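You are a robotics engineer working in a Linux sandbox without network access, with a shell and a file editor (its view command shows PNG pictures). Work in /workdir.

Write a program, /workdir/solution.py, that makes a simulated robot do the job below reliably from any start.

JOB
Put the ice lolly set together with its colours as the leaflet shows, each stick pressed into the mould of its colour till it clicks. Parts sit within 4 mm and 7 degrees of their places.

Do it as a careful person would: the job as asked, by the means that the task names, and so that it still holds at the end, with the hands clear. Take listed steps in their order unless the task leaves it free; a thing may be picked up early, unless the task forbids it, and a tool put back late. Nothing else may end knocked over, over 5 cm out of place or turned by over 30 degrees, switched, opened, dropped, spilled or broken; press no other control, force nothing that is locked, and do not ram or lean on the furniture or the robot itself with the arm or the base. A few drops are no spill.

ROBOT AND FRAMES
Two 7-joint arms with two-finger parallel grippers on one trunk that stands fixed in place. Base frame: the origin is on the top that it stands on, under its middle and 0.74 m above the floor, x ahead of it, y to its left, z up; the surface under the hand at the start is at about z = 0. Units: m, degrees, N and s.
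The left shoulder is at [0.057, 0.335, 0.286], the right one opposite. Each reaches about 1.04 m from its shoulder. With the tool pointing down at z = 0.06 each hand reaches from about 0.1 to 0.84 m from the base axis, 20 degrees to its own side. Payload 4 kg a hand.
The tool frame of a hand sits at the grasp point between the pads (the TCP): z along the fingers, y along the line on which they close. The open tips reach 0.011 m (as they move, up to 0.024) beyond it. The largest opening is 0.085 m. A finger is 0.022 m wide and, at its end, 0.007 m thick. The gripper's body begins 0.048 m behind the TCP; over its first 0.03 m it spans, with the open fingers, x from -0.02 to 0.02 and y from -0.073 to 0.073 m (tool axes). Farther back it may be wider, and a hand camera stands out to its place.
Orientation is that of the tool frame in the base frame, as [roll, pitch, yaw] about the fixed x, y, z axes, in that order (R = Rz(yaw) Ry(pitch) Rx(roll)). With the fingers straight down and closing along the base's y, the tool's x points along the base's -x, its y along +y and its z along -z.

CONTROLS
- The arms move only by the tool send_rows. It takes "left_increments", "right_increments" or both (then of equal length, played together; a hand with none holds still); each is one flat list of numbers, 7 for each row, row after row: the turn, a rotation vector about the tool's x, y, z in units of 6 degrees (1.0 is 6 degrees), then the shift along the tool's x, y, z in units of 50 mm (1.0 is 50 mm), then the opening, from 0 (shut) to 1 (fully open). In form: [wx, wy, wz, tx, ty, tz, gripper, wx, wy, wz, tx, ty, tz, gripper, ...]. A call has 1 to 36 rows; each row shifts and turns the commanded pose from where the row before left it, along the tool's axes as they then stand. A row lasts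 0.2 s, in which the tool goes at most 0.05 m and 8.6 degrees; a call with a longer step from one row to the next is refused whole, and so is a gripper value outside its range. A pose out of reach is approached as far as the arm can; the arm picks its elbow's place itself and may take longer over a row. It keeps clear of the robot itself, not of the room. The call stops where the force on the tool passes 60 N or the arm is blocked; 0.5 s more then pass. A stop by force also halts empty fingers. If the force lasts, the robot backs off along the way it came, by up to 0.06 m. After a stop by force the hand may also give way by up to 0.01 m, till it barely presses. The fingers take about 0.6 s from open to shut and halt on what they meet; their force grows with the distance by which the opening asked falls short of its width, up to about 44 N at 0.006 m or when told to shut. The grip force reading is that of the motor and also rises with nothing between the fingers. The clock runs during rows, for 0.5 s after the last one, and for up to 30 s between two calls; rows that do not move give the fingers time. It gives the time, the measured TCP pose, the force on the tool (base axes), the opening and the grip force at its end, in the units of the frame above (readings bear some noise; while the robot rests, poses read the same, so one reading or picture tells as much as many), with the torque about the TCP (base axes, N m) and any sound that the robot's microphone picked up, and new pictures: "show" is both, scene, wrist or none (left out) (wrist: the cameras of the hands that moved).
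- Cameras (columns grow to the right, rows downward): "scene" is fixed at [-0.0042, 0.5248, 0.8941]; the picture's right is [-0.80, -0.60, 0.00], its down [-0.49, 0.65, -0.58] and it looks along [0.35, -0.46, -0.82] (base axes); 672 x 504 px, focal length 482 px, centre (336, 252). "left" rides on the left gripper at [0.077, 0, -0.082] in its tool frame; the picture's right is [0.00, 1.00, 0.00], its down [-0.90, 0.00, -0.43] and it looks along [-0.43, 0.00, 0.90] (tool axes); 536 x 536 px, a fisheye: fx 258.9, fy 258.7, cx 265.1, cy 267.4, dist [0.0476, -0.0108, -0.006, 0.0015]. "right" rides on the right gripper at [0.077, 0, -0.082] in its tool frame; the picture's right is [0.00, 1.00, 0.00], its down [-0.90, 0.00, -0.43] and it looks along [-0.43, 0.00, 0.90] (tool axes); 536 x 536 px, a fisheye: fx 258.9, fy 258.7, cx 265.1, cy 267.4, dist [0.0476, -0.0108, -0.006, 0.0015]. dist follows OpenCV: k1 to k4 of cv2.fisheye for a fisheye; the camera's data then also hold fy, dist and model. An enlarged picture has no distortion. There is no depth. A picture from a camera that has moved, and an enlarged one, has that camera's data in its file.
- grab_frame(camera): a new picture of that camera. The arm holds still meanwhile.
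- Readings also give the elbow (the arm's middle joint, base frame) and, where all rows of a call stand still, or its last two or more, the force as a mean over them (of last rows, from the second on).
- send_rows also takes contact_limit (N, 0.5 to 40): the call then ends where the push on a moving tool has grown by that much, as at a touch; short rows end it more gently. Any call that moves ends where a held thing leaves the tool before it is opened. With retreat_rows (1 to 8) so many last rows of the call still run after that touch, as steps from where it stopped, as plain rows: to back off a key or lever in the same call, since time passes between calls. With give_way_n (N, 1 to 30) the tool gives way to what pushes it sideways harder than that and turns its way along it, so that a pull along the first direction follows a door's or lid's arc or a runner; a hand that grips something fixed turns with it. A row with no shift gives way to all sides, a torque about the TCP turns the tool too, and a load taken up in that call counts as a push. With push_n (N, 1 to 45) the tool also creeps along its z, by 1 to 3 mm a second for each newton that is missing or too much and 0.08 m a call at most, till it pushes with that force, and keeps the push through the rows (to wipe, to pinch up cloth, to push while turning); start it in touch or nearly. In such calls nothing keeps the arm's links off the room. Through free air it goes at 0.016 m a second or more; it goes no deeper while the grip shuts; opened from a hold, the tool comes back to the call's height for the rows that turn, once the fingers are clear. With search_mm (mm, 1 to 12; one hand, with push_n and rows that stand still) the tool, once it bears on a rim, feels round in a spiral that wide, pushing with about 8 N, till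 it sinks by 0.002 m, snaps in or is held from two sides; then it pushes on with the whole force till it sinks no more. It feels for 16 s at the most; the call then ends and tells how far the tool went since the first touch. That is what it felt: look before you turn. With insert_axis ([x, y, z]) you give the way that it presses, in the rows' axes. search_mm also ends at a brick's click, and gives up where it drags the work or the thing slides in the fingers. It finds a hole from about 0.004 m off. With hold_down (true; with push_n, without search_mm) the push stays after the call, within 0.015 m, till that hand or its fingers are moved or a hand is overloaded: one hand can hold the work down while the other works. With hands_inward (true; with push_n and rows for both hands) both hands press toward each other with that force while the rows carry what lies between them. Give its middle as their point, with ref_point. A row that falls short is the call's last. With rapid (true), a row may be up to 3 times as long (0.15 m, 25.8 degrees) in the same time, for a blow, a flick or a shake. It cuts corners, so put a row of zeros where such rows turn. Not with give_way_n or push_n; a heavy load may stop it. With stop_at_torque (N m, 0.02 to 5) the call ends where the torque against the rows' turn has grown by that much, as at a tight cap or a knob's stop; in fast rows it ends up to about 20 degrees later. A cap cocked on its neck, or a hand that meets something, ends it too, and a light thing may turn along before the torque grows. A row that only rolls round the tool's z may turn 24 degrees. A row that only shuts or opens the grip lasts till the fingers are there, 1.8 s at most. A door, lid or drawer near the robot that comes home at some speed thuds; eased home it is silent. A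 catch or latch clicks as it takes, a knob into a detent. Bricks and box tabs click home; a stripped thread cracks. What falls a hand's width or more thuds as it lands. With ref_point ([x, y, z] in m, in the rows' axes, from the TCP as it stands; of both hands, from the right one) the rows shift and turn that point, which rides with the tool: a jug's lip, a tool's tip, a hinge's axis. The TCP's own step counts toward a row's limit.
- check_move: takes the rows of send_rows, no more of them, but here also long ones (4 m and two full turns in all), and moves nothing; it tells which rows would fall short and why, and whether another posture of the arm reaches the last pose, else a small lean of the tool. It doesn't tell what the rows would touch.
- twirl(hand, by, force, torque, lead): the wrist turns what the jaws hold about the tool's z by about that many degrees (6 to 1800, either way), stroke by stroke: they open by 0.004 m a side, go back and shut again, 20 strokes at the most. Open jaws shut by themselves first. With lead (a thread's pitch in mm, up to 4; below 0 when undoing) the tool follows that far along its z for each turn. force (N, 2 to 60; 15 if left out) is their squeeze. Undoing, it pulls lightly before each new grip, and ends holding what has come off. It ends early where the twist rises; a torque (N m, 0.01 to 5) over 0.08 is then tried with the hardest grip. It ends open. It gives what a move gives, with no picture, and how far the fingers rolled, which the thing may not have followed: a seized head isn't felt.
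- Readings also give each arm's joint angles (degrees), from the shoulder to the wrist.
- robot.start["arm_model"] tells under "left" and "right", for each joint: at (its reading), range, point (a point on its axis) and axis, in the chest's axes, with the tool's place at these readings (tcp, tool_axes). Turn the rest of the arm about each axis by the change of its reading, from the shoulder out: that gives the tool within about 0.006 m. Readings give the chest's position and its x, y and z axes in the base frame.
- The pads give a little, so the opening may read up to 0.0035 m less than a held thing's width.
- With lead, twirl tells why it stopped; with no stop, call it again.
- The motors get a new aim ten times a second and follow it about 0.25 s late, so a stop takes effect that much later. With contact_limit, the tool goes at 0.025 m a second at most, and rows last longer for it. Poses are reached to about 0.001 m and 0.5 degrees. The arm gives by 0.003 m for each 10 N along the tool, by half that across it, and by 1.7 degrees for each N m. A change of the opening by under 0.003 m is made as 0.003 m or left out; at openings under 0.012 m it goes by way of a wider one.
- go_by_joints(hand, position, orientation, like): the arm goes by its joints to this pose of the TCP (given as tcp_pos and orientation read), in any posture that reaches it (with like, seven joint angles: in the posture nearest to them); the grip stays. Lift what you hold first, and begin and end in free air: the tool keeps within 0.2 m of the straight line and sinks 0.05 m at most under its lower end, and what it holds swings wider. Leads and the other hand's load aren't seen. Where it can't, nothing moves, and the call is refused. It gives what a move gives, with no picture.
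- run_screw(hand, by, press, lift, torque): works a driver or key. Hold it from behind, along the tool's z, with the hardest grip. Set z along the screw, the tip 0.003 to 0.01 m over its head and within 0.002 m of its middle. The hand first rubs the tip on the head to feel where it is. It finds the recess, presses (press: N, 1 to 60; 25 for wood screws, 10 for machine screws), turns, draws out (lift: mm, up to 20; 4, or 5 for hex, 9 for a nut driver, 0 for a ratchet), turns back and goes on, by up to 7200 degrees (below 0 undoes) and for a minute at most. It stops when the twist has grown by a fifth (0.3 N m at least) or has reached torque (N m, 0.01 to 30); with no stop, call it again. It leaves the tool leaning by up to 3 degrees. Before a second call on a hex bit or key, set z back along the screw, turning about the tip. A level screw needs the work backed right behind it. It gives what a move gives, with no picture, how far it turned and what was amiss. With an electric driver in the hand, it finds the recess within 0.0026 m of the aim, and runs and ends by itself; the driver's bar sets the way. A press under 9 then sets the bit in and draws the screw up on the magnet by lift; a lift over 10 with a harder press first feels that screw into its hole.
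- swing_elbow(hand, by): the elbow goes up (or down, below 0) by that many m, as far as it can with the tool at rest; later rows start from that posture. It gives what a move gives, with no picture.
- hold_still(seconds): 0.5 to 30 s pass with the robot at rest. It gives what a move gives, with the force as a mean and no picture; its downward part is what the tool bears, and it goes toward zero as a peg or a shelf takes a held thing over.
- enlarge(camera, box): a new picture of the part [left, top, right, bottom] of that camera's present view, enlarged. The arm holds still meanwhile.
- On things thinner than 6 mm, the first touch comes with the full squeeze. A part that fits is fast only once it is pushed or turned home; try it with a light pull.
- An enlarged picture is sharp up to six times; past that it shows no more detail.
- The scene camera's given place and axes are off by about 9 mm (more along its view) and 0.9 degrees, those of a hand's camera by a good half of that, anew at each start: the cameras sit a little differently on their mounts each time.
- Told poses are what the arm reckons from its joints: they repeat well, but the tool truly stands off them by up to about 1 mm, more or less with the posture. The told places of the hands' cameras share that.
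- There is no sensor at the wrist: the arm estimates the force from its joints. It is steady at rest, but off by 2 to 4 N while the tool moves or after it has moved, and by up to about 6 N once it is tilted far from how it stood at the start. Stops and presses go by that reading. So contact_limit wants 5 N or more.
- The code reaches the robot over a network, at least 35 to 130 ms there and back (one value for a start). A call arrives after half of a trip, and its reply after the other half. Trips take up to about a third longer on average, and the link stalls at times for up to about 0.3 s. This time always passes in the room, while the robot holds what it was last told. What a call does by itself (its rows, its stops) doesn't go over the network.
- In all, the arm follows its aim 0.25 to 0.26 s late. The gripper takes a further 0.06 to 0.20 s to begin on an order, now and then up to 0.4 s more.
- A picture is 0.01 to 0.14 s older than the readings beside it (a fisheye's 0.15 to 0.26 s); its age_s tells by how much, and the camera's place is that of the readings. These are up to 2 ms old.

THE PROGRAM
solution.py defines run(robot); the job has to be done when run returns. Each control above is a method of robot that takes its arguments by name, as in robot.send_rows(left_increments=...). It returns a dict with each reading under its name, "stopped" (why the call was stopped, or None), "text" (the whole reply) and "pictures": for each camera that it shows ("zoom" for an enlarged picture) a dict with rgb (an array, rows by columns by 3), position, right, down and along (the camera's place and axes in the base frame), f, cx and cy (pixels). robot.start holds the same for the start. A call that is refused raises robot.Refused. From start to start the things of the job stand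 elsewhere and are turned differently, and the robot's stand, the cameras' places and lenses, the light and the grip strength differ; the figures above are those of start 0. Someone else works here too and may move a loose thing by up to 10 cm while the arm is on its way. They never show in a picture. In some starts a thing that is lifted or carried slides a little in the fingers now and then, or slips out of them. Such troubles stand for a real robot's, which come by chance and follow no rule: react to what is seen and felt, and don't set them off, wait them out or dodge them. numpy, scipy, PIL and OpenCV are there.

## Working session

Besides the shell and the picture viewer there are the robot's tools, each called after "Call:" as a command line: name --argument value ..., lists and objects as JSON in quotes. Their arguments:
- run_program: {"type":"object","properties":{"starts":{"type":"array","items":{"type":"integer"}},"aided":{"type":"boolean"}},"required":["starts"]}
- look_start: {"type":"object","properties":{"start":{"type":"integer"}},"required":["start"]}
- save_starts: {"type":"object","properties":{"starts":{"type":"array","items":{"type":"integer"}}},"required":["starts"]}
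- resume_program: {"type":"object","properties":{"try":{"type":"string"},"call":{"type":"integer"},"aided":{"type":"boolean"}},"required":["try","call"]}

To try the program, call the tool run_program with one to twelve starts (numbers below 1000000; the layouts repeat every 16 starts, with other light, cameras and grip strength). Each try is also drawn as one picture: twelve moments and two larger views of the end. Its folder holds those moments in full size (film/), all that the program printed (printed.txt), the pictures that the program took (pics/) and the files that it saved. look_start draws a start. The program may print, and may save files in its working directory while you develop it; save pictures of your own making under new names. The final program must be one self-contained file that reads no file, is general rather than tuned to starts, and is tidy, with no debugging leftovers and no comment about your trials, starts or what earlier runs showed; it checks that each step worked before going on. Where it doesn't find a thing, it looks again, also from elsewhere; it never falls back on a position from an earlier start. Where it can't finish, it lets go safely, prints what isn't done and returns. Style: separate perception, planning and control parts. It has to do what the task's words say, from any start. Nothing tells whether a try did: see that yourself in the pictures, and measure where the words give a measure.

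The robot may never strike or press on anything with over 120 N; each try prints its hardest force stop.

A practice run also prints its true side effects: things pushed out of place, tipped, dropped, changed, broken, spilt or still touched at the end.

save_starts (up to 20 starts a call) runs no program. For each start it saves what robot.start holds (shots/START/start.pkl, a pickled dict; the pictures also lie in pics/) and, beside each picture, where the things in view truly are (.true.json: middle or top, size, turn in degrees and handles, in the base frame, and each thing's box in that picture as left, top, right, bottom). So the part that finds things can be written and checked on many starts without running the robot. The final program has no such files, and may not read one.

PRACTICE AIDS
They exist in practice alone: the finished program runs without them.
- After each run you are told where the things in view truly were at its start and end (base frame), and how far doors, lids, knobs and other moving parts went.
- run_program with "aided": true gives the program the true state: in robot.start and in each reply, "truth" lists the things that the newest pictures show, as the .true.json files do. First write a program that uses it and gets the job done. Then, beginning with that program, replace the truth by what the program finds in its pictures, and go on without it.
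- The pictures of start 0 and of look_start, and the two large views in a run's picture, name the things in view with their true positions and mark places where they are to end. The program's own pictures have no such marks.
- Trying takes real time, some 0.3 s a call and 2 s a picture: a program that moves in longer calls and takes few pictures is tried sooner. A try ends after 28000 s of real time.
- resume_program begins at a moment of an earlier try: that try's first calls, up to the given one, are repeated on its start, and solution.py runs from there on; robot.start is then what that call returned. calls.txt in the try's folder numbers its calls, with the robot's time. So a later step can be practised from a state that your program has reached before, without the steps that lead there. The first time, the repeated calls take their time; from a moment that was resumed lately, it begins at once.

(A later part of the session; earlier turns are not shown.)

```bash
cd /workdir; cat src/p3_perception.py
```

```text
# ======================================================================================
# Perception
# ======================================================================================

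COLOURS = ('red', 'orange', 'yellow', 'green', 'blue', 'purple')
LABELS = ('table', 'dull', 'dark', 'grey', 'white', 'wood') + COLOURS
DARK = LABELS.index('dark')
TABLE_RGB = np.array([85.0, 115.0, 108.0])
# For each label: its hues and its least strength, once the picture is balanced on the table top.
HUES = {'dull': (150, 230, .04), 'table': (150, 230, .07), 'wood': (38, 85, .09), 'red': (-15, 38, .15),
        'orange': (38, 63, .30), 'yellow': (68, 115, .19), 'green': (115, 166, .16),
        'blue': (222, 280, .15), 'purple': (280, 345, .10)}
# What else a surface of each colour may look like, in shade or in glare.
LOOKALIKES = {'white': {'grey': .5}, 'grey': {'white': .1, 'dull': .4}, 'wood': {'orange': .6, 'yellow': .3},
              'red': {'orange': .1}, 'orange': {'red': .3, 'wood': .2, 'yellow': .1},
              'yellow': {'orange': .2, 'wood': .3}}
OTHER_THING = -0.4
FISHEYE_FOCUS = 260.0
TABLE_MIDDLE, TABLE_RADIUS = np.array([.4, 0, 0]), 0.8
# The heights on which a part may have come to rest: table, draining hole, board, rack or block.
IN_BLOCK_LEVEL = 0.006
ANY_LEVELS = (0.0, IN_BLOCK_LEVEL, .016, .03, .056)


def balance(image):
    """The gains for red, green and blue that give the table top its usual colour."""
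    hue, saturation, value = cv2.split(cv2.cvtColor(image / 255, cv2.COLOR_RGB2HSV))
    table = (hue > 130) & (hue < 205) & (saturation > .12) & (saturation < .55) & (value > .15)
    return np.float32(TABLE_RGB / np.median(image[table], axis=0) if table.sum() > 2000 else (1, 1, 1))


def labelled(image):
    """The label of each pixel of a balanced picture."""
    red, green, blue = cv2.split(image)
    total = red + green + blue + 15
    a, b = (red - green) / total, ((red + green) / 2 - blue) / total
    hue, strength = np.degrees(np.arctan2(b, a)), np.hypot(a, b)
    labels = np.where(total > 480, LABELS.index('white'), LABELS.index('grey')).astype(np.uint8)
    for name, (first, last, least) in HUES.items():
        labels[((hue - first) % 360 < last - first) & (strength > least)] = LABELS.index(name)
    labels[(total < 75) | (total < 130) & (labels <= LABELS.index('grey'))] = DARK
    return labels


def likeness(colour):
    """How much each label speaks for a colour, from -1 to 1."""
    known = {'table': -1.0, 'dull': -1.0, 'dark': 0.0, **LOOKALIKES.get(colour, {}), colour: 1.0}
    return np.array([known.get(label, OTHER_THING) for label in LABELS], np.float32)


class Slack:
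    """How far a camera truly is from its told place, in its own axes."""

    def __init__(self, metres, degrees):
        self.spread = np.repeat([metres, math.radians(degrees)], 3)
        self.shift = np.zeros(6)


class View:
    """One picture, with its camera and with the robot's own parts that may be in the way."""

    def __init__(self, picture, mount, blockers, gains=None):
        self.told = framed(picture['position'], picture['along'], np.array(picture['down']))
        self.focus = np.array([picture['f'], picture.get('fy', picture['f'])])
        self.centre = np.array([picture['cx'], picture['cy']]) - 0.5
        self.distortion = picture.get('dist')
        self.mount, self.sway, self.blockers = mount, Slack(.001, .15), blockers
        self.image = cv2.GaussianBlur(picture['rgb'].astype(np.float32), (0, 0), 0.7)
        self.gains = balance(self.image) if gains is None else gains
        self.labels = labelled(self.image * self.gains)
        self.grain = math.sqrt(max(self.focus[0] / FISHEYE_FOCUS, 1.0))

    @property
    def pose(self):
        return self.told @ twist(self.mount.shift + self.sway.shift)

    def pixels(self, points):
        local = apply(inverse(self.pose), points)
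        off_axis = np.maximum(length(local[..., :2]), 1e-9)
        angle = np.minimum(np.arctan2(off_axis, local[..., 2]), 1.5)
        if self.distortion is None:
            radius = np.tan(angle)
        else:
            radius = angle * np.polyval([*self.distortion[::-1], 1.0], angle ** 2)
        return local[..., :2] * (radius / off_axis)[..., None] * self.focus + self.centre

    def framing(self, pixels, border=0):
        return ((pixels > border) & (pixels < np.array(self.labels.shape[::-1]) - 1 - border)).all(-1)

    def square_round(self, points):
        """The left, top, right and bottom of a square of the picture that shows the points."""
        pixels, size = self.pixels(points), len(self.labels)
        half = np.clip(np.ptp(pixels, axis=0).max() / 2 + 12, 55, size / 2)
        middle = np.clip((pixels.min(0) + pixels.max(0)) / 2, half, size - half)
        return [int(side) for side in (*middle - half, *middle + half)]

    def labels_at(self, points):
        pixels = self.pixels(points)
        inside = self.framing(pixels)
        columns, rows = np.rint(pixels * inside[:, None]).astype(int).T
        return np.where(inside, self.labels[rows, columns], DARK)

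    def hidden(self, points, others):
        """Which points lie behind the robot or behind the other boxes."""
        boxes = self.blockers + others
        eye = self.pose[:3, 3]
        start = boxes.local(eye)
        rays = boxes.local(points) - start + 1e-12
        middle, half = -start / rays, boxes.halves / np.abs(rays)
        enter, leave = (middle - half).max(-1), (middle + half).min(-1)
        short = 1 - .006 / length(points - eye)[:, None]
        return ((enter > 0) & (enter < leave) & (enter < short)).any(1)


def evidence(views, colour, points):
    """How much the views agree that there is that colour at the points, from -1 to 1."""
    votes, weights = 0.0, 1e-9
    for view in views:
        labels = view.labels_at(points)
        weight = np.where(labels == DARK, .15, 1.0) / length(points - view.pose[:3, 3]) ** 2
        votes, weights = votes + weight * likeness(colour)[labels], weights + weight
    return votes / weights


@functools.cache
def probes(kind, rest):
    """Points in a resting part and points beside it, relative to its core."""
    pose = kind.rests[rest]
    solid, random = kind.solid.placed(pose), np.random.default_rng(0)
    faces = solid.halves.prod(1) / solid.halves.min(1)
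    chosen = random.choice(len(faces), 300, p=faces / faces.sum())
    local = random.uniform(-1, 1, (300, 3)) * np.maximum(solid.halves[chosen] - .002, 0)
    inner = np.einsum('nij,nj->ni', solid.poses[chosen, :3, :3], local) + solid.poses[chosen, :3, 3]
    ways = np.column_stack([unit(random.normal(size=(3000, 2))), np.zeros(3000)])
    outer = np.tile(inner, (10, 1)) + ways * random.uniform(1, 5, (3000, 1)) * kind.cell
    plumb = outer[:, None] * [1, 1, 0] + np.linspace(0, inner[:, 2].max(), 30)[:, None] * UP
    gaps = solid.distances(plumb).min((1, 2))
    outer = outer[(gaps > kind.cell) & (gaps < 3 * kind.cell)]
    core = apply(pose, kind.core)
    return inner[:90] - core, outer[:90] - core


class Volume:
    """Evidence for a colour on a grid of cells, worked out only where it is asked for."""

    def __init__(self, views, colour, cell, centre, radius, taken):
        self.views, self.colour, self.cell, self.taken = views, colour, cell, taken
        self.half = int(radius / cell) + 2
        self.shape = (2 * self.half + 1, 2 * self.half + 1, int(min(80 * cell, .45) / cell))
        self.strides = np.array([self.shape[1] * self.shape[2], self.shape[2], 1])
        self.corner = np.array([centre[0] - self.half * cell, centre[1] - self.half * cell, -cell])
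        self.values = np.full(math.prod(self.shape), np.nan, np.float32)

    def steps(self, offsets):
        return np.rint(offsets / self.cell).astype(int) @ self.strides

    def points(self, cells):
        return self.corner + np.stack(np.unravel_index(cells, self.shape), axis=-1) * self.cell

    def __getitem__(self, cells):
        new = np.unique(cells[np.isnan(self.values[cells])])
        if len(new):
            points = self.points(new)
            values = evidence(self.views, self.colour, points)
            likely = np.flatnonzero(values > 0)
            for chunk in np.array_split(likely, len(likely) // 5000 + 1):
                gaps = self.taken.distances(points[chunk]).min(1, initial=1.0)
                values[chunk[gaps < .8 * self.cell]] = OTHER_THING
            self.values[new] = values
        return self.values[cells]


def guesses(views, thing, centre, radius, taken, levels=(0.0,)):
    """Resting poses within a radius at which the thing's colour fills its shape, best first."""
    kind = thing.kind
    volume = Volume(views, thing.colour, kind.cell, centre, radius + kind.radius + 6 * kind.cell, taken)
    span = np.arange(-radius, radius, kind.cell)
    floor = np.stack(np.meshgrid(span + centre[0], span + centre[1], [0.0]), axis=-1).reshape(-1, 3)
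    floor = floor[length(floor[:, :2] - centre[:2]) < radius]
    found = []
    for (number, rest), level in itertools.product(enumerate(kind.rests), levels):
        core = apply(rest, kind.core)
        anchors = volume.steps(floor + (core[2] + level) * UP - volume.corner)
        anchors = anchors[volume[anchors] > .15]
        beside = volume[anchors[:, None] + volume.steps(ring(1, 1, .5, 0) * 2 * kind.radius)].mean(1)
        chosen = np.argsort(beside - volume[anchors])[:1500]
        anchors, beside = anchors[chosen], beside[chosen]
        if not len(anchors):
            continue
        period = 180 if kind is not LEAFLET and abs(rest[2, 2]) > .99 else 360
        yaws = np.arange(0, period, min(12.0, math.degrees(1.2 * kind.cell / kind.radius)))
        inside, around = (volume[anchors[:, None] + np.array(
            [volume.steps(apply(turned('z', yaw), points)) for yaw in yaws])[:, None]].mean(-1)
            for points in probes(kind, number))
        scores, places = inside - .7 * around - .5 * beside, volume.points(anchors)
        for _ in range(3):
            at_yaw, at_place = np.unravel_index(scores.argmax(), scores.shape)
            pose = moved(*places[at_place, :2], level) @ turned('z', yaws[at_yaw]) @ moved(*-core[:2]) @ rest
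            found.append((scores[at_yaw, at_place] - .2 * (number > 0 and kind is not STICK), pose))
            scores[np.ix_(np.abs(wrapped((yaws - yaws[at_yaw]) * 360 / period)) < 35 * 360 / period,
                          length(places - places[at_place]) < kind.radius)] = -2
    found.sort(key=lambda guess: -guess[0])
    return [pose for score, pose in found if score > max(.45, found[0][0] - .5)]


def outline(view, kind, pose, spacing):
    """Points along the edges that a part shows in a view, the edges' directions, and which are creases."""
    eye, normal = view.pose[:3, 3], pose[:3, 2]
    facing = inverse(framed(eye, apply(pose, kind.points.mean(0)) - eye, view.pose[:3, 1]))

    def flat(points):
        local = apply(facing, points)
        return local[:, :2] / np.maximum(local[:, 2:], .01)

    def along(loop):
        edges = np.roll(loop, -1, axis=0) - loop
        shown = np.radians(angle_between(loop - eye, loop + edges - eye)) * view.focus[0]
        marks = np.arange(spacing / 2, shown.sum(), spacing)
        edge = np.searchsorted(np.cumsum(shown), marks)
        share = 1 - (np.cumsum(shown)[edge] - marks) / shown[edge]
        return np.hstack([loop[edge] + share[:, None] * edges[edge], unit(edges[edge])])

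    def left_of_eye(found):
        return (np.cross(normal, found[:, 3:]) * unit(eye - found[:, :3])).sum(1)

    hulls = [apply(pose, hull) for hull in kind.hulls]
    loops = [hull[cv2.convexHull(flat(hull).astype(np.float32), returnPoints=False)[:, 0]]
             for hull in hulls]
    samples = []
    for loop in loops:
        found = along(loop)
        for other in (flat(other) for other in loops if other is not loop):
            inward = unit(np.roll(other, -1, axis=0) - other)[:, ::-1] * [-1, 1]
            depth = flat(found[:, :3]) @ inward.T - (other * inward).sum(1)
            found = found[depth.min(1) < -1.0 / view.focus[0]]
        samples.append(found)
    for rim in (apply(pose, rim) for rim in kind.rims):
        if angle_between(eye - rim.mean(0), normal) < 60:
            found = along(rim)
            found[left_of_eye(found) > 0, :3] -= kind.rim_depth * normal
            samples.append(found)
    borders = sum(map(len, samples))
    for crease in (apply(pose, crease) for crease in kind.creases):
        if view.grain > 1.2 and angle_between(eye - crease.mean(0), normal) < 70:
            found = along(crease)
            found = found[left_of_eye(found) < -.1]
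            samples.append(found[~view.hidden(found[:, :3], kind.solid.placed(pose))])
    samples = np.vstack(samples)
    return samples[:, :3], samples[:, 3:], np.arange(len(samples)) >= borders


def edge_offsets(view, colour, pixels, normals, creases, reach):
    """How far along each normal the likeliest edge of a colour lies; NaN where there is none."""
    steps = np.arange(-reach - 2, reach + 2.1, .5)
    grid = (pixels[:, None] + normals[:, None] * steps[:, None]).astype(np.float32)
    shades = cv2.remap(view.image, grid, None, cv2.INTER_CUBIC)
    own = cv2.remap(likeness(colour)[view.labels], grid, None, cv2.INTER_LINEAR)
    slope = length(shades[:, 2:] - shades[:, :-2])
    before, here, after = slope[:, 2:-4], slope[:, 3:-3], slope[:, 4:-2]
    inside, outside = own[:, :-8], own[:, 8:]
    merit = np.sqrt(here) * (1.1 + inside) * np.where(creases[:, None], 1.1 + outside, 1 + np.clip(inside - outside, 0, 2))
    merit *= (here >= before) & (here >= after) & (here > 3)
    merit *= np.exp(-.5 * (steps[4:-4] / (.7 * reach)) ** 2)
    best = np.arange(len(pixels)), merit.argmax(1)
    bend = np.minimum(before[best] - 2 * here[best] + after[best], -1e-6)
    offsets = steps[4:-4][best[1]] + .25 * np.clip((before[best] - after[best]) / bend, -2, 2)
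    return np.where(merit[best] > 0, offsets, np.nan)


# How far a part may be from where it is expected: along and about the axes of the fit's pivot.
RESTING = np.array([.03, .03, .0003, *np.radians([.1, .1, 20])])
LOOSE = np.array([.03, .03, .01, *np.radians([10, 10, 20])])
SEATED = np.array([.002, .002, .001, *np.radians([1, 1, 2])])
PINCHED = np.array([.003, .001, .003, *np.radians([1, 5, 1])])
ASKEW = np.array([.003, .001, .003, *np.radians([10, 5, 2])])


class Fit:
    """A thing's pose while and after its edges are matched with views.

    The last number of its shift is by how many pixels blur makes the thing look swollen.
    """

    def __init__(self, thing, pose, views, others, spread=RESTING, pivot=None):
        self.thing, self.views, self.others, self.spread = thing, views, others, np.append(spread, .3)
        self.pivot = moved(*apply(pose, thing.kind.core)) if pivot is None else pivot
        self.from_pivot = inverse(self.pivot) @ pose
        self.shift = np.zeros(7)
        self.misses, self.leverage = np.zeros(0), np.zeros((0, 7))

    @property
    def pose(self):
        return self.pivot @ twist(self.shift[:6]) @ self.from_pivot

    def match(self, view, reach):
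        """The offsets to the view's edges, and how they change with the thing and the camera."""
        points, ways, creases = outline(view, self.thing.kind, self.pose, max(3.0, reach / 2) * view.grain)
        shown = view.framing(view.pixels(points), 6) & ~view.hidden(points, self.others)
        shown &= angle_between(points - view.pose[:3, 3], view.pose[:3, 2]) < 60
        points, ways, creases = points[shown], ways[shown], creases[shown]
        if not len(points):
            return np.zeros(0), np.zeros((0, 7)), np.zeros((0, 6))
        pixels = view.pixels(points)
        gradients = (view.pixels(points[:, None] + 1e-5 * np.eye(3)) - pixels[:, None]) / 1e-5
        normals = unit(np.einsum('ni,nij->nj', ways, gradients))[:, ::-1] * [1, -1]
        pull = np.einsum('nij,nj->ni', gradients, normals)
        offsets = edge_offsets(view, self.thing.colour, pixels, normals, creases, reach * view.grain)

        def leverage(frame):
            return np.hstack([pull @ frame[:3, :3], np.cross(points - frame[:3, 3], pull) @ frame[:3, :3]])

        by_thing = np.column_stack([leverage(self.pivot @ moved(*self.shift[:3])), ~creases])
        return ((offsets - self.shift[6] * ~creases) / view.grain, by_thing / view.grain,
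                -leverage(view.pose) / view.grain)

    @property
    def firmness(self):
        """The share of edges that match, among those that hold the pose in its weakest direction."""
        weights = np.abs(self.leverage[:, :6])
        return ((np.abs(self.misses) < 1.2) @ weights / (weights.sum(0) + 1e-9)).min()

    def body_labels(self):
        """For points throughout the thing and for each view, the label there; 'dark' if hidden."""
        kind = self.thing.kind
        inner = apply(self.pose @ inverse(kind.rests[0]), probes(kind, 0)[0] + apply(kind.rests[0], kind.core))
        return np.concatenate([np.where(view.hidden(inner, self.others), DARK, view.labels_at(inner))
                               for view in self.views])

    @property
    def shown(self):
        return np.mean(self.body_labels != DARK)

    def quality(self):
        """From 0 to 1: the share of edges that match times the share of the body in its colour."""
        labels, colour = self.body_labels[self.body_labels != DARK], self.thing.colour
        commonest = COLOURS[np.bincount(labels, minlength=len(LABELS))[-len(COLOURS):].argmax()]
        if len(labels) < 10 or colour in COLOURS and colour != commonest:
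            return 0.0
        return np.sum(np.abs(self.misses) < 1.2) / (len(self.misses) + 20) * np.mean(likeness(colour)[labels] > 0)

    def merit(self):
        """The quality, less a little where the thing was free to lean."""
        return self.quality - .06 * (self.spread[2] > RESTING[2])


def adjust(fits, reaches=(10, 6, 4, 3, 2), slacks=()):
    """Moves the fits, and the given slacks of the cameras with them, until the edges match."""
    free = [*fits, *slacks]
    spread = np.concatenate([item.spread for item in free])
    for reach in reaches:
        offsets, rows = [], []
        for fit in fits:
            matches = [fit.match(view, reach) for view in fit.views]
            fit.misses, fit.leverage, _ = map(np.concatenate, zip(*matches))
            offsets.append(fit.misses)
            for view, (_, by_thing, by_camera) in zip(fit.views, matches):
                parts = {fit: by_thing, view.mount: by_camera, view.sway: by_camera}
                rows.append(np.hstack([parts.get(item, np.zeros((len(by_thing), len(item.shift)))) for item in free]))
        offsets, rows = np.concatenate(offsets), np.vstack(rows) * spread
        offsets, rows = offsets[~np.isnan(offsets)], rows[~np.isnan(offsets)]
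        so_far = np.concatenate([item.shift for item in free]) / spread
        step, noise = np.zeros(len(spread)), max(1.0, reach / 2)
        for scale in (1.5, 1, .7, .5, .5):
            weighted = rows.T / (noise ** 2 + ((offsets - rows @ step) / scale) ** 2)
            step = np.linalg.solve(weighted @ rows + np.eye(len(step)), weighted @ offsets - so_far)
        for item, shift in zip(free, np.split((so_far + step) * spread, np.cumsum([len(item.shift) for item in free]))):
            item.shift = shift


class Scene:
    """The things on the table, each where it was last seen."""

    FAIR, GOOD, SURE = 0.35, 0.5, 0.65

    def __init__(self):
        self.leaflet = Thing(LEAFLET, 'white', 'leaflet')
        self.block = Thing(BLOCK, 'wood', 'draining block')
        self.base, self.rack = Thing(BASE, 'white', 'base'), Thing(RACK, 'white', 'rack')
        self.ends = [Thing(END, 'grey', f'{which} end') for which in ('first', 'second')]
        self.moulds = {colour: Thing(MOULD, colour) for colour in COLOURS}
        self.sticks = {colour: Thing(STICK, colour) for colour in COLOURS}
        self.parts = [self.base, self.rack, *self.moulds.values(), *self.sticks.values(), *self.ends]
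        self.things = [self.leaflet, self.block, *self.parts]
        self.base_side = None
        self.landmarks = [self.leaflet, self.block, self.rack, self.base]

    def others(self, thing):
        return boxes_of(other for other in self.things if other is not thing)

    @property
    def anchor(self):
        """The part by which the half-built stand is best seen."""
        return self.rack if self.rack.seated else self.base

    def note(self, thing, pose):
        """Notes where a thing is; the whole stand goes with its anchor."""
        if thing.seated and thing is self.anchor:
            self.base.pose = nearest_twin(levelled(pose), self.base_side)
            for part in self.parts:
                if part.seated:
                    part.pose = self.base.pose @ part.seat
            self.base_side = self.base.pose
        else:
            thing.pose = pose
        thing.lost = False

    def fitted(self, thing, pose, views, spread=RESTING, reaches=(10, 6, 4, 3, 2), pivot=None):
        fit = Fit(thing, pose, views, self.others(thing), spread, pivot)
        adjust([fit], reaches)
        return fit

    def refit(self, thing, views):
        """The best match for a thing close to where it was last seen."""
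        rest = thing.pose if thing.seated else thing.kind.at_rest(thing.pose)
        fits = [self.fitted(thing, rest, views, RESTING, (14, 10, 6, 4, 3, 2))] if rest is not None else []
        if not thing.seated and not any(fit.quality > .75 for fit in fits):
            fits.append(self.fitted(thing, thing.pose, views, LOOSE / 3, (14, 10, 6, 4, 3, 2)))
        return max(fits, key=Fit.merit)

    def held_fit(self, thing, tool, views, spread):
        """The best match for a part between the fingers, where it may have swung or slid."""
        fits = [self.fitted(thing, thing.pose, views, spread, (5, 4, 3, 2, 2), tool)]
        for swing, slide in itertools.product((0, -12, 12, -25, 25, -45, 45, -70, 70), (0, .006)):
            if fits[-1].quality > self.SURE and fits[-1].firmness > self.SURE:
                break
            pose = tool @ turned('y', swing) @ moved(z=slide) @ inverse(tool) @ thing.pose
            fits.append(self.fitted(thing, pose, views, spread, (16, 12, 8, 6, 4, 3, 2), tool))
        return max(fits, key=lambda fit: fit.quality + fit.firmness + .1 * (fit is fits[0]))

    def plausible(self, fit):
        """Whether a fitted part is neither sunk into the table nor into anything else."""
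        solid, poses = fit.thing.kind.solid, fit.pose[None]
        return min(solid.lowest(poses)[0], solid.clearance(poses, fit.others)[0]) > -1.7 * fit.thing.kind.cell

    def best_fit(self, thing, views, centre=TABLE_MIDDLE, radius=TABLE_RADIUS, anywhere=False):
        """The best match for a thing within a radius, lying flat or else leaning; or None."""
        levels = ((thing.seat[2, 3],) if thing.seated else ANY_LEVELS if anywhere
                  else (0.0, IN_BLOCK_LEVEL) if thing.kind is STICK else (0.0,))
        small = thing.kind.cell < .005
        reaches = (6, 4, 3, 2) if small else (20, 14, 10, 6, 4, 3)
        fits = []
        for pose in guesses(views, thing, centre, radius, STAND + self.others(thing), levels)[:8 + 12 * anywhere]:
            fits.append(self.fitted(thing, pose, views, RESTING, (10, *reaches)))
            if (small or anywhere) and .2 < fits[-1].quality < .8:
                fits.append(self.fitted(thing, fits[-1].pose, views, LOOSE, (10, 8, *reaches)))
            fits = list(filter(self.plausible, fits))
            if any(fit.quality > .8 for fit in fits):
                break
        return max(fits, key=Fit.merit, default=None)

    def find(self, thing, views, least, **where):
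        """Searches for a thing and notes where it is; says whether it was found."""
        fit = self.best_fit(thing, views, **where)
        if fit and fit.quality > least:
            self.note(thing, fit.pose)
        return bool(fit and fit.quality > least)

    def absent(self, things, view):
        """Those of the things that the view should show plainly, but doesn't."""
        near = [thing for thing in things if thing.pose is not None and length(thing.core - view.pose[:3, 3]) < .35]
        fits = [self.fitted(thing, thing.pose, [view], RESTING, (8, 5, 3, 2)) for thing in near]
        return [fit.thing for fit in fits if len(fit.misses) > 40 and fit.shown > .5 and fit.quality < .25]

    def calibrate(self, views):
        """Works out how the cameras sit on the hands, from the large things seen from all sides."""
        fits = [Fit(thing, levelled(thing.pose), views, self.others(thing))
                for thing in self.landmarks if thing.pose is not None]
        adjust(fits[-3:], (14, 10, 6, 4, 3, 2), [*{view.mount for view in views}, *(view.sway for view in views)])
        for fit in fits[-3:]:
            fit.thing.pose, fit.thing.lost = (fit.pose, False) if fit.quality > self.SURE else (None, True)

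    def find_landmarks(self, views):
        """Finds the large things, each of which helps to set the cameras right for the next."""
        for thing in self.landmarks * 3:
            if thing.lost and self.find(thing, views, .25):
                self.calibrate(views)

    def colour_order(self, views):
        """The colours of the six places as the leaflet shows them; None if they are not clear."""
        patches = apply(self.leaflet.pose, KEY_PATCHES[:, None] + np.outer([-.007, 0, .007], X_AXIS)).reshape(-1, 3)
        views = [view for view in views if not view.hidden(patches, self.others(self.leaflet)).any()
                 and (view.pose[:3, 3] - patches[0]) @ (self.leaflet.pose @ LEAFLET_LEAN)[:3, 1] < -.1]
        if not views:
            return None
        votes = np.array([evidence(views, colour, patches).reshape(6, -1).mean(1) for colour in COLOURS])
        order = [COLOURS[best] for best in votes.argmax(0)]
        return order if len(set(order)) == len(COLOURS) and votes.max(0).min() > .3 else None

    def assign_seats(self, order):
        """Gives each part its seat, with the leaflet's back row away from the reader; returns them in order."""
        if not -135 < wrapped(heading(self.base.pose) - heading(self.leaflet.pose)) < 45:
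            self.base.pose = self.base.pose @ HALF_TURN
        self.base_side, self.base.seated = self.base.pose, True
        self.ends.sort(key=lambda end: apply(inverse(self.base.pose), end.core)[0])
        for end, x in zip(self.ends, (-END_X, END_X)):
            end.seat = moved(x, 0, FLOOR_Z)
        self.rack.seat = moved(z=FLOOR_Z + END_HEIGHT)
        for colour, (y, x) in zip(order, itertools.product((MOULD_Y, -MOULD_Y), (-MOULD_X, 0, MOULD_X))):
            self.moulds[colour].seat = moved(x, y, FLOOR_Z)
            self.sticks[colour].seat = moved(x, y, FLOOR_Z + MOULD_HEIGHT)
        middles_first = [order[place] for place in (1, 0, 2, 4, 3, 5)]
        return [*self.ends, self.rack, *map(self.moulds.get, middles_first), *map(self.sticks.get, middles_first)]

    def lying_on_stand(self):
        """The loose parts that lie where the stand is to rise."""
        room = box((-.131, .131), (-.064, .064), (0, .15))
        return [part for part in self.parts if not part.seated and not part.lost
                and room.clearance(self.base.pose[None], part.boxes())[0] < -.003]

    def in_place(self, part, views):
        """Whether the views show a part in its seat."""
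        fit = self.fitted(part, part.pose, views, 2 * SEATED)
        distance = length(apply(fit.pose, part.kind.core) - part.core)
        return fit.quality > self.FAIR and distance < .004 and difference(fit.pose, part.pose)[1] < 6


def table_grid(views):
    """Points on the table top, and for each how surely it shows bare in the views."""
    span = np.arange(-TABLE_RADIUS, TABLE_RADIUS, .02)
    points = TABLE_MIDDLE + np.stack(np.meshgrid(span, span, [0.0]), axis=-1).reshape(-1, 3)
    bare = evidence(views, 'table', points)
    inside = Delaunay(points[bare > .6, :2]).find_simplex(points[:, :2]) >= 0
    return points[inside], bare[inside]


def exposure(views, points, boxes):
    """How well each point has been seen: more for nearer and more frontal views."""
    total = np.zeros(len(points))
    for view in views:
        rays = points - view.pose[:3, 3]
        shown = (angle_between(rays, view.pose[:3, 2]) < 55) & ~view.hidden(points, boxes)
        total += shown * (.3 / length(rays)) ** 3
    return total
```

```bash
cd /workdir; cat src/p4a_kin.py src/p4b_plan.py
```

```text
# ======================================================================================
# Planning
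# ======================================================================================


def spins(axis, radians):
    """Rotation matrices about one axis, for an array of angles."""
    i, j = {'y': (2, 0), 'z': (0, 1)}[axis]
    result = np.zeros(np.shape(radians) + (3, 3)) + np.eye(3)
    result[..., i, i] = result[..., j, j] = np.cos(radians)
    result[..., j, i] = np.sin(radians)
    result[..., i, j] = -np.sin(radians)
    return result


def ball_angles(rot, kept_small):
    """The z-y-z angles of rotations; of the two answers, that with one outer angle under 90."""
    angles = np.degrees(np.stack([np.arctan2(rot[..., 1, 2], rot[..., 0, 2]),
                                  np.arccos(np.clip(rot[..., 2, 2], -1, 1)),
                                  np.arctan2(rot[..., 2, 1], -rot[..., 2, 0])], axis=-1))
    other = wrapped(angles * [1, -1, 1] + [180, 0, 180])
    return np.where(np.abs(angles[..., kept_small, None]) > 90, other, angles)


class Linkage:
    """An arm as a ball shoulder, a hinged elbow and a ball wrist."""

    UPPER_ARM, FOREARM, HAND = 0.4208, 0.3143, 0.3095
    SENSES = {'left': (-1, 1, 1, 1, 1, 1, 1), 'right': (1, 1, -1, 1, -1, 1, -1)}
    SWIVELS = np.array([0.0, -20, 20, -40, 40, -60, 60])

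    def __init__(self, start, hand):
        model = start['arm_model'][hand]
        self.shoulder = np.add(start['chest position'], model['point'][0][:2] + model['point'][1][2:])
        self.limits = np.array(model['range'])
        self.senses = np.array(self.SENSES[hand])

    def forward(self, joints):
        """The elbows, wrists and tool poses of postures."""
        frames, rot = [], np.eye(3)
        for axis, angle in zip('zyzyzyz', np.radians(joints * self.senses).T):
            rot = rot @ spins(axis, angle)
            frames.append(rot)
        elbows = self.shoulder + self.UPPER_ARM * frames[2][..., 2]
        wrists = elbows + self.FOREARM * frames[4][..., 2]
        tools = np.tile(np.eye(4), (len(joints), 1, 1))
        tools[:, :3, :3] = rot @ HALF_TURN[:3, :3]
        tools[:, :3, 3] = wrists + self.HAND * rot[..., 2]
        return elbows, wrists, tools

    def postures(self, tools):
        """For each tool pose and swivel of the elbow: the joint angles, and their strain."""
        way = (tools[:, :3, 3] - self.HAND * tools[:, :3, 2] - self.shoulder)[:, None]
        span, along = length(way), unit(way)
        cos = (self.UPPER_ARM ** 2 + span ** 2 - self.FOREARM ** 2) / (2 * self.UPPER_ARM * span)
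        lift = np.arccos(np.clip(cos, -1, 0.9999))[..., None]
        side = unit(np.cross(UP, along))
        swivel = np.radians(self.SWIVELS)[:, None]
        outward = np.cross(along, side) * np.cos(swivel) + side * np.sin(swivel)
        upper = along * np.cos(lift) + outward * np.sin(lift)
        fore = unit(way - self.UPPER_ARM * upper)
        hinge = unit(np.cross(outward, along))
        at_shoulder = np.stack([np.cross(hinge, upper), hinge, upper], axis=-1)
        from_forearm = np.stack([np.cross(hinge, fore), hinge, fore], axis=-2)
        at_wrist = from_forearm @ (tools[:, None] @ HALF_TURN)[..., :3, :3]
        joints = self.senses * np.concatenate(
            [ball_angles(at_shoulder, 2), angle_between(upper, fore)[..., None],
             ball_angles(at_wrist, 0)], axis=-1)
        room = np.minimum(joints - self.limits[:, 0], self.limits[:, 1] - joints)
        room -= [10, 5, 10, 0, 10, 3, 10]
        room[..., 3] = np.minimum(room[..., 3], joints[..., 3] - 20)
        strain = (self.SWIVELS / 50) ** 2 + np.exp(-np.maximum(room, 0) / 10).sum(-1) * 2
        return joints, np.where(room.min(-1) > 2, strain, np.inf)


# A tool pose with the posture that reaches it.
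Stop = namedtuple('Stop', 'pose joints')
# A way to hold a part: the tool's pose in the part's frame, the part's width between the pads,
# the opening with which the fingers come, and how much less it is liked.
Grip = namedtuple('Grip', 'pose width opening penalty')
# A hand at a part: `pose` is the part's, `stop` is where the hand waits before it goes in.
Visit = namedtuple('Visit', 'cost hand grip pose stop')
# A hand-over: the giver's stop, and the taker's visit to the part that is held there.
Handover = namedtuple('Handover', 'cost stop taking')
# How a part gets to a goal: `picking` and `handover` are None where they are not needed.
Transfer = namedtuple('Transfer', 'cost picking handover placing')

OTHER = {'left': 'right', 'right': 'left'}
SIDE = {'left': 1, 'right': -1}
BACK_OFF, PICK_LIFT, PLACE_LIFT = 0.07, 0.08, 0.12
RELEASE_SLACK, HANDOVER_SLACK = 0.008, 0.016
LINK_RADIUS = 0.052


def pointing_down(position, yaw, lean=0.0):
    return moved(*position) @ turned('z', yaw) @ turned('y', -lean) @ POINTING_DOWN


def sweeping(width, opening):
    """The room that the hand takes while its fingers move between a width and an opening."""
    return gripper(opening).placed(moved(z=finger_reach(width) - finger_reach(opening)))


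def backing_off(grip):
    """The tool's poses in the part's frame as it leaves a grip."""
    return np.array([grip.pose @ moved(z=-back) for back in (0, BACK_OFF / 2, BACK_OFF)])


def hooking(goal, side_x, side_y, tilt):
    """The poses by which an end dips one corner into its socket, draws the base flush and rights itself."""
    corner = moved(side_x * .008, side_y * .045)
    steps = ((tilt, 5, -.0015, -.0015, .014), (tilt, 5, -.0015, -.0015, .0065), (tilt, 5, .0016, 0, .0065),
             (0, 5, .0032, .0012, .0065), (0, 4, .003, .0014, .002), (0, 0, .0027, .0013, .001))
    return np.array([goal @ corner @ moved(side_x * x, side_y * y, z) @ turned('y', side_x * across)
                     @ turned('x', -side_y * along) @ inverse(corner) for across, along, x, y, z in steps])


@functools.cache
def grips_of(kind):
    """All the ways to hold a part that leave the hand clear of it."""
    grips = []
    for pinch in kind.pinches:
        across = Z_AXIS if pinch.axis[2] == 0 else X_AXIS
        centred = framed(pinch.point, across, pinch.axis)
        for depth, slack, skew in itertools.product(pinch.depths, (.022, .011), pinch.skews):
            poses = np.array([centred @ turned('y', angle) @ turned('z', flip) @ turned('x', skew)
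                              @ moved(z=depth - finger_reach(pinch.width))
                              for angle in range(0, 360, 15) for flip in (0, 180)])
            clear = gripper(pinch.width + .005 + abs(skew) * .0004).clearance(poses, kind.solid) > .001
            penalty = pinch.penalty + (slack < .02) + (depth < pinch.depths[0]) + abs(skew) / 4
            grips += [Grip(pose, pinch.width, pinch.width + slack, penalty) for pose in poses[clear]]
    return grips


class Planner:
    """Chooses hands, grips, viewpoints and paths among the things as they were last seen."""

    def __init__(self, start, arms, things):
        self.arms, self.things = arms, things
        self.linkages = {hand: Linkage(start, hand) for hand in arms}
        self.parking = {}

    def arm_boxes(self, hand, stop=None):
        """An arm at a stop, or as it stands."""
        arm, linkage = self.arms[hand], self.linkages[hand]
        tool, joints = stop or (arm.pose, arm.joints)
        elbow = linkage.forward(joints[None])[0][0]
        chain = [linkage.shoulder, elbow, *apply(tool, np.outer([-linkage.HAND, -.21], UP))]
        boxes = gripper(WIDEST if stop else arm.width).placed(tool)
        for first, last in zip(chain, chain[1:]):
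            boxes += Boxes(framed((first + last) / 2, last - first, np.array([.1, 1, .01])),
                           [.047, .047, length(last - first) / 2 + .04])
        return boxes

    def obstacles(self, but=None):
        return STAND + boxes_of(thing for thing in self.things if thing is not but)

    def with_other_parked(self, hand, but=None):
        return self.obstacles(but) + self.arm_boxes(OTHER[hand], self.parking.get(OTHER[hand]))

    def arm_gaps(self, hand, joints, obstacles):
        """The gap between the obstacles and the arm's links, for each posture."""
        linkage = self.linkages[hand]
        elbows, wrists, tools = linkage.forward(joints)
        flange = tools[:, :3, 3] - .2 * tools[:, :3, 2]
        points = ([linkage.shoulder + share * (elbows - linkage.shoulder) for share in (.45, .65, .85)]
                  + [elbows + share * (wrists - elbows) for share in (0, .25, .5, .75, 1)]
                  + [(wrists + flange) / 2, flange])
        points = np.stack(points, axis=1)
        return np.minimum(obstacles.distances(points).min((1, 2)), points[..., 2].min(1)) - LINK_RADIUS

    def rate(self, hand, strokes, body, obstacles, margin=.002):
        """For strokes of tool poses: their cost, infinite where barred, and their first postures."""
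        count, steps = strokes.shape[:2]
        joints, strain = self.linkages[hand].postures(strokes.reshape(-1, 4, 4))
        joints, strain = joints.reshape(count, steps, -1, 7), strain.reshape(count, steps, -1).max(1)
        strain[np.abs(joints - joints[:, :1])[..., [3, 4, 5, 6]].max((1, 3)) > 50] = np.inf
        strain += np.abs(joints[:, 0] - self.arms[hand].joints).max(-1) / 500
        hand_gaps = np.zeros(count)
        reached = np.flatnonzero(np.isfinite(strain.min(1)))
        tools = strokes[reached].reshape(-1, 4, 4)
        hand_gaps[reached] = np.minimum(body.clearance(tools, obstacles),
                                        2 * body.lowest(tools)).reshape(-1, steps).min(1)
        strain[hand_gaps < margin] = np.inf
        costs, firsts = np.full(count, np.inf), np.zeros((count, 7))
        for swivel in np.argsort(strain, axis=1).T:
            open_ = np.flatnonzero(np.isinf(costs) & np.isfinite(strain[np.arange(count), swivel]))
            if not len(open_):
                break
            postures = joints[open_, :, swivel[open_]]
            gaps = self.arm_gaps(hand, postures.reshape(-1, 7), obstacles).reshape(-1, steps).min(1)
            crowding = 3 * np.exp(-hand_gaps[open_] / .005) + 2 * np.exp(-np.maximum(gaps, 0) / .02)
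            costs[open_] = np.where(gaps > .012, strain[open_, swivel[open_]] + crowding, np.inf)
            firsts[open_] = postures[:, 0]
        return costs, firsts

    def best_stop(self, hand, poses, extra=0.0, obstacles=None):
        """The best of several free-standing tool poses, or None."""
        poses = np.array(poses)
        costs, joints = self.rate(hand, poses[:, None], self.arms[hand].body(),
                                  obstacles or self.with_other_parked(hand), margin=.015)
        best = (costs + extra).argmin()
        return Stop(poses[best], joints[best]) if np.isfinite(costs[best]) else None

    def choose_parking(self, spread):
        """Folds each arm high up before its shoulder, turned outward by as much as there is room."""
        for hand, linkage in self.linkages.items():
            turns = SIDE[hand] * np.linspace(spread, 0, 4)
            poses = [moved(*linkage.shoulder[:2]) @ turned('z', turn) @ pointing_down((.3, 0, .4), 180)
                     for turn in turns]
            self.parking[hand] = self.best_stop(hand, poses, np.arange(4) * .3, self.obstacles())

    def viewpoint(self, hand, point, height, shunned=()):
        """A stop from which the hand's camera sees a point from about a height, away from some places."""
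        poses, extra = [], []
        toward = unit((self.linkages[hand].shoulder - point) * [1, 1, 0])
        for yaw, rise, nearer, aside, lean in itertools.product(
                range(0, 360, 45), (0, .07, .14), (-.08, 0, .08, .16, .24), (-.08, 0, .08), (0, .5)):
            eye = point * [1, 1, 0] + (height + rise) * UP + nearer * toward + aside * np.cross(UP, toward)
            pose = twist([*eye, *lean * np.cross(UP, toward)]) @ pointing_down((0, 0, 0), yaw) @ moved(*-CAMERA_PLACE)
            askance = angle_between(point - eye, pose[:3, :3] @ [-.2, 0, 1])
            if askance < 35 and all(length((eye - place)[:2]) > .09 for place in shunned):
                poses.append(pose)
                extra.append(12 * length(eye - point) + askance / 40 + lean)
        return self.best_stop(hand, poses, np.array(extra)) if poses else None

    def route(self, hand, goal):
        """Stops that lead the arm by its joints to a goal, over whatever is in the way."""
        arm, linkage = self.arms[hand], self.linkages[hand]
        body = arm.body()
        obstacles = self.obstacles(arm.load) + self.arm_boxes(OTHER[hand])

        def gaps(joints, tools):
            return np.minimum.reduce([body.clearance(tools, obstacles), body.lowest(tools),
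                                      self.arm_gaps(hand, joints, obstacles)])

        def raised(stop):
            toward = unit((linkage.shoulder - stop.pose[:3, 3]) * [1, 1, 0])
            options = [(0.0, stop)]
            for rise, nearer in itertools.product((0, .06, .12, .2, .28), (0, .09, -.09)):
                pose = moved(*(rise * UP + nearer * toward)) @ stop.pose
                joints, strain = (result[0] for result in linkage.postures(pose[None]))
                change = np.abs(joints - stop.joints).max(1)
                best = (strain + change / 30).argmin()
                if (rise or nearer) and np.isfinite(strain[best]) and change[best] < 100:
                    options.append((.05 + rise + 1.5 * abs(nearer), Stop(pose, joints[best])))
            return options

        ends = Stop(arm.pose, arm.joints), goal
        end_gaps = [gaps(end.joints[None], end.pose[None])[0] for end in ends]
        slacks = {}

        def slack(first, last):
            if (id(first), id(last)) not in slacks:
                shares = np.linspace(0, 1, 4 + int(np.abs(last.joints - first.joints).max() / 3))[:, None]
                joints = first.joints + shares * (last.joints - first.joints)
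                tools = linkage.forward(joints)[2]
                tools[:, :3, 3] += (1 - shares) * (first.pose[:3, 3] - tools[0, :3, 3])
                wanted = np.minimum.reduce(
                    [np.full(len(tools), .025)]
                    + [gap - .003 + .15 * length(tools[:, :3, 3] - end.pose[:3, 3])
                       for gap, end in zip(end_gaps, ends)])
                slacks[id(first), id(last)] = (gaps(joints, tools) - wanted).min()
            return slacks[id(first), id(last)]

        best, best_slack = None, -.012
        for (_, out), (_, over) in sorted(itertools.product(*map(raised, ends)),
                                          key=lambda pair: pair[0][0] + pair[1][0]):
            legs = [leg for leg in ((ends[0], out), (out, over), (over, goal)) if leg[0] is not leg[1]]
            if all(slack(*leg) > best_slack for leg in legs):
                best, best_slack = [last for _, last in legs], min(slack(*leg) for leg in legs)
                if best_slack >= 0:
                    break
        if best is None:
            raise Trouble(f'there is no clear way for the {hand} arm')
        return [stop for leg in zip([ends[0], *best], best) for stop in self.straightened(hand, *leg)]

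    def straightened(self, hand, first, last):
        """The end of a leg, after as many stops along it as keep each piece fairly straight."""
        joints = np.linspace(first.joints, last.joints, 9)
        tools = self.linkages[hand].forward(joints)[2]
        places = tools[:, :3, 3]
        if (length(places - np.linspace(places[0], places[-1], 9)).max() < .15
                and places[:, 2].min() > places[[0, -1], 2].min() - .035):
            return [last]
        middle = Stop(tools[4], joints[4])
        return self.straightened(hand, first, middle) + self.straightened(hand, middle, last)

    def visits(self, hand, thing, pose, grips, placing):
        """For each grip, the visit by which the hand picks the part at a pose or places it there."""
        tools = pose @ np.array([grip.pose for grip in grips])
        lean = angle_between(tools[:, :3, 2], -UP)
        lift, steepest = (PLACE_LIFT, 47) if placing else (PICK_LIFT, 62)
        along = [tools @ moved(z=-back) for back in (BACK_OFF, BACK_OFF / 2, BACK_OFF / 5)]
        above = [moved(z=rise) @ tools for rise in (lift, lift / 3)]
        strokes = np.stack((above + along if placing else along + above) + [tools], axis=1)
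        obstacles = self.with_other_parked(hand, but=thing)
        sizes = [(grip.width, grip.width + RELEASE_SLACK if placing else grip.opening) for grip in grips]
        visits = [None] * len(grips)
        for size in set(sizes):
            chosen = [n for n, other in enumerate(sizes) if other == size and lean[n] < steepest]
            if chosen:
                for n, cost, joints in zip(chosen, *self.rate(hand, strokes[chosen], sweeping(*size), obstacles)):
                    if np.isfinite(cost):
                        cost += (lean[n] / (20 if placing else 30)) ** 2 + grips[n].penalty / 2
                        visits[n] = Visit(cost, hand, grips[n], pose, Stop(strokes[n, 0], joints))
        return visits

    def hooking_way(self, arm, goal, outward):
        """The tool's poses by which a held end best goes into its socket, drawing the base outward."""
        choices = list(itertools.product((-1, 1), (-1, 1), (18, 11, 0)))
        strokes = np.array([[arm.pose, *hooking(goal, *choice) @ arm.grip.pose] for choice in choices])
        costs, _ = self.rate(arm.hand, strokes, gripper(arm.width), self.with_other_parked(arm.hand, arm.load))
        gains = [tilt + 2 * side_x * np.sign(goal[:3, 0] @ outward) for side_x, _, tilt in choices]
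        return strokes[(np.minimum(costs, 99) - gains).argmin(), 1:]

    def stop_beside(self, hand, stop, pose):
        """A stop to the side of another, from which the camera sees past the held rack."""
        return self.best_stop(hand, [moved(*(aside * pose[:3, 1] + rise * UP)) @ stop.pose
                                     for aside in (-.2, .2) for rise in (0, .04)])

    @staticmethod
    def hands_fit(held, taken, margin):
        """Whether one hand can come to its grip on a part, and the other then leave its own."""
        return (sweeping(taken.width, taken.opening).clearance(backing_off(taken), gripper(held.width).placed(held.pose)).min() > margin
                and sweeping(held.width, held.width + HANDOVER_SLACK).clearance(
                    backing_off(held), gripper(taken.width).placed(taken.pose)).min() > margin)

    def handover(self, thing, giver, held, taken):
        """Where a hand that holds a part by one grip can offer it for the other's grip, or None."""
        taker, first, second = OTHER[giver], held.pose[:3, 2], taken.pose[:3, 2]
        if not 55 < angle_between(first, second) < 140 or not self.hands_fit(held, taken, .006):
            return None
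        way_in, way_out = backing_off(taken)[::-1], backing_off(held)
        taking, giving = sweeping(taken.width, taken.opening), sweeping(held.width, held.width + HANDOVER_SLACK)
        between = framed((held.pose[:3, 3] + taken.pose[:3, 3]) / 2, first + second, first - second)
        level = framed((0, 0, 0), -UP, -SIDE[giver] * Y_AXIS) @ inverse(between)
        turns = np.array([turned('z', yaw) @ turned('x', tilt) @ level
                          for yaw in (-50, -25, 0, 25, 50) for tilt in (-15, 0, 15)])
        places = np.array([moved(*place) for place in itertools.product(
            (.26, .38, .5), (-.24, -.12, 0, .12, .24), (.13, .17, .22))])
        poses = (places[:, None] @ turns).reshape(-1, 4, 4)
        obstacles = self.obstacles(but=thing)
        load = thing.kind.solid.placed(inverse(held.pose))
        give, give_joints = self.rate(giver, poses[:, None] @ way_out[::2], giving + load, obstacles, .025)
        poses, give, give_joints = (array[np.isfinite(give)] for array in (poses, give, give_joints))
        if not len(poses):
            return None
        take, take_joints = self.rate(taker, poses[:, None] @ way_in[::2], taking, obstacles, .025)
        beneath = obstacles.distances(poses[:, :3, 3] * [1, 1, 0]).min(1)
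        costs = give + take + 8 * poses[:, 2, 3] + np.exp(-beneath / .05)
        for best in np.argsort(costs)[:min(10, np.isfinite(costs).sum())]:
            stop = Stop(poses[best] @ held.pose, give_joints[best])
            if self.arm_gaps(taker, take_joints[best][None], self.arm_boxes(giver, stop))[0] > .04:
                waiting = Stop(poses[best] @ way_in[0], take_joints[best])
                return Handover(costs[best] / 2 + 2, stop, Visit(0.0, taker, taken, poses[best], waiting))
        return None

    def transfer(self, thing, goals, shunned=()):
        """The best way to bring a part to one of the goal poses, or None."""
        holder = next((arm for arm in self.arms.values() if arm.load is thing), None)
        grips = grips_of(thing.kind) + ([holder.grip] if holder else [])
        placings = {hand: [min(filter(None, visits), key=lambda visit: visit.cost, default=None)
                           for visits in zip(*(self.visits(hand, thing, goal, grips, True) for goal in goals))]
                    for hand in self.arms}
        if holder:
            sources = [(0.0, holder.hand, len(grips) - 1, None)]
        else:
            sources = [(visit.cost + 2 * sum(hand == bad.hand and difference(visit.grip.pose, bad.grip.pose)[1] < 20
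                                             for bad in shunned), hand, number, visit)
                       for hand in self.arms
                       for number, visit in enumerate(self.visits(hand, thing, thing.pose, grips, False)) if visit]
        plans = [Transfer(cost + placings[hand][number].cost, picking, None, placings[hand][number])
                 for cost, hand, number, picking in sources if placings[hand][number]]
        best = min(plans, key=lambda plan: plan.cost, default=None)
        pairs = sorted(((source[0] + placing.cost, source, placing) for source in sources
                        for placing in placings[OTHER[source[1]]] if placing), key=lambda pair: pair[0])
        found = 0
        for cost, (_, hand, number, picking), placing in pairs[:1500]:
            if found == 4 or best and best.cost < cost + 3:
                break
            handover = self.handover(thing, hand, grips[number], placing.grip)
            found += handover is not None
            if handover and (best is None or cost + handover.cost < best.cost):
                best = Transfer(cost + handover.cost, picking, handover, placing)
        return best

    def free_places(self, thing, table):
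        """Poses in which a part could be laid aside on bare table, in reach of both hands."""
        points, bare = table
        room = np.minimum(self.obstacles(but=thing).distances(points).min(1),
                          cdist(points, points[bare < .3]).min(1, initial=1.0) + .02)
        merit = np.minimum(room, .1) - .1 * length(points - [.35, 0, 0]) - .04 * length(points - thing.core)
        places = []
        for _ in range(3):
            places.append(points[merit.argmax()])
            merit[length(points - places[-1]) < .1] = -np.inf
        rest = thing.kind.rests[0]
        return [moved(*place) @ turned('z', yaw) @ rest @ twin for place in places
                for yaw in range(0, 360, 90) for twin in (np.eye(4), HALF_TURN)]
```

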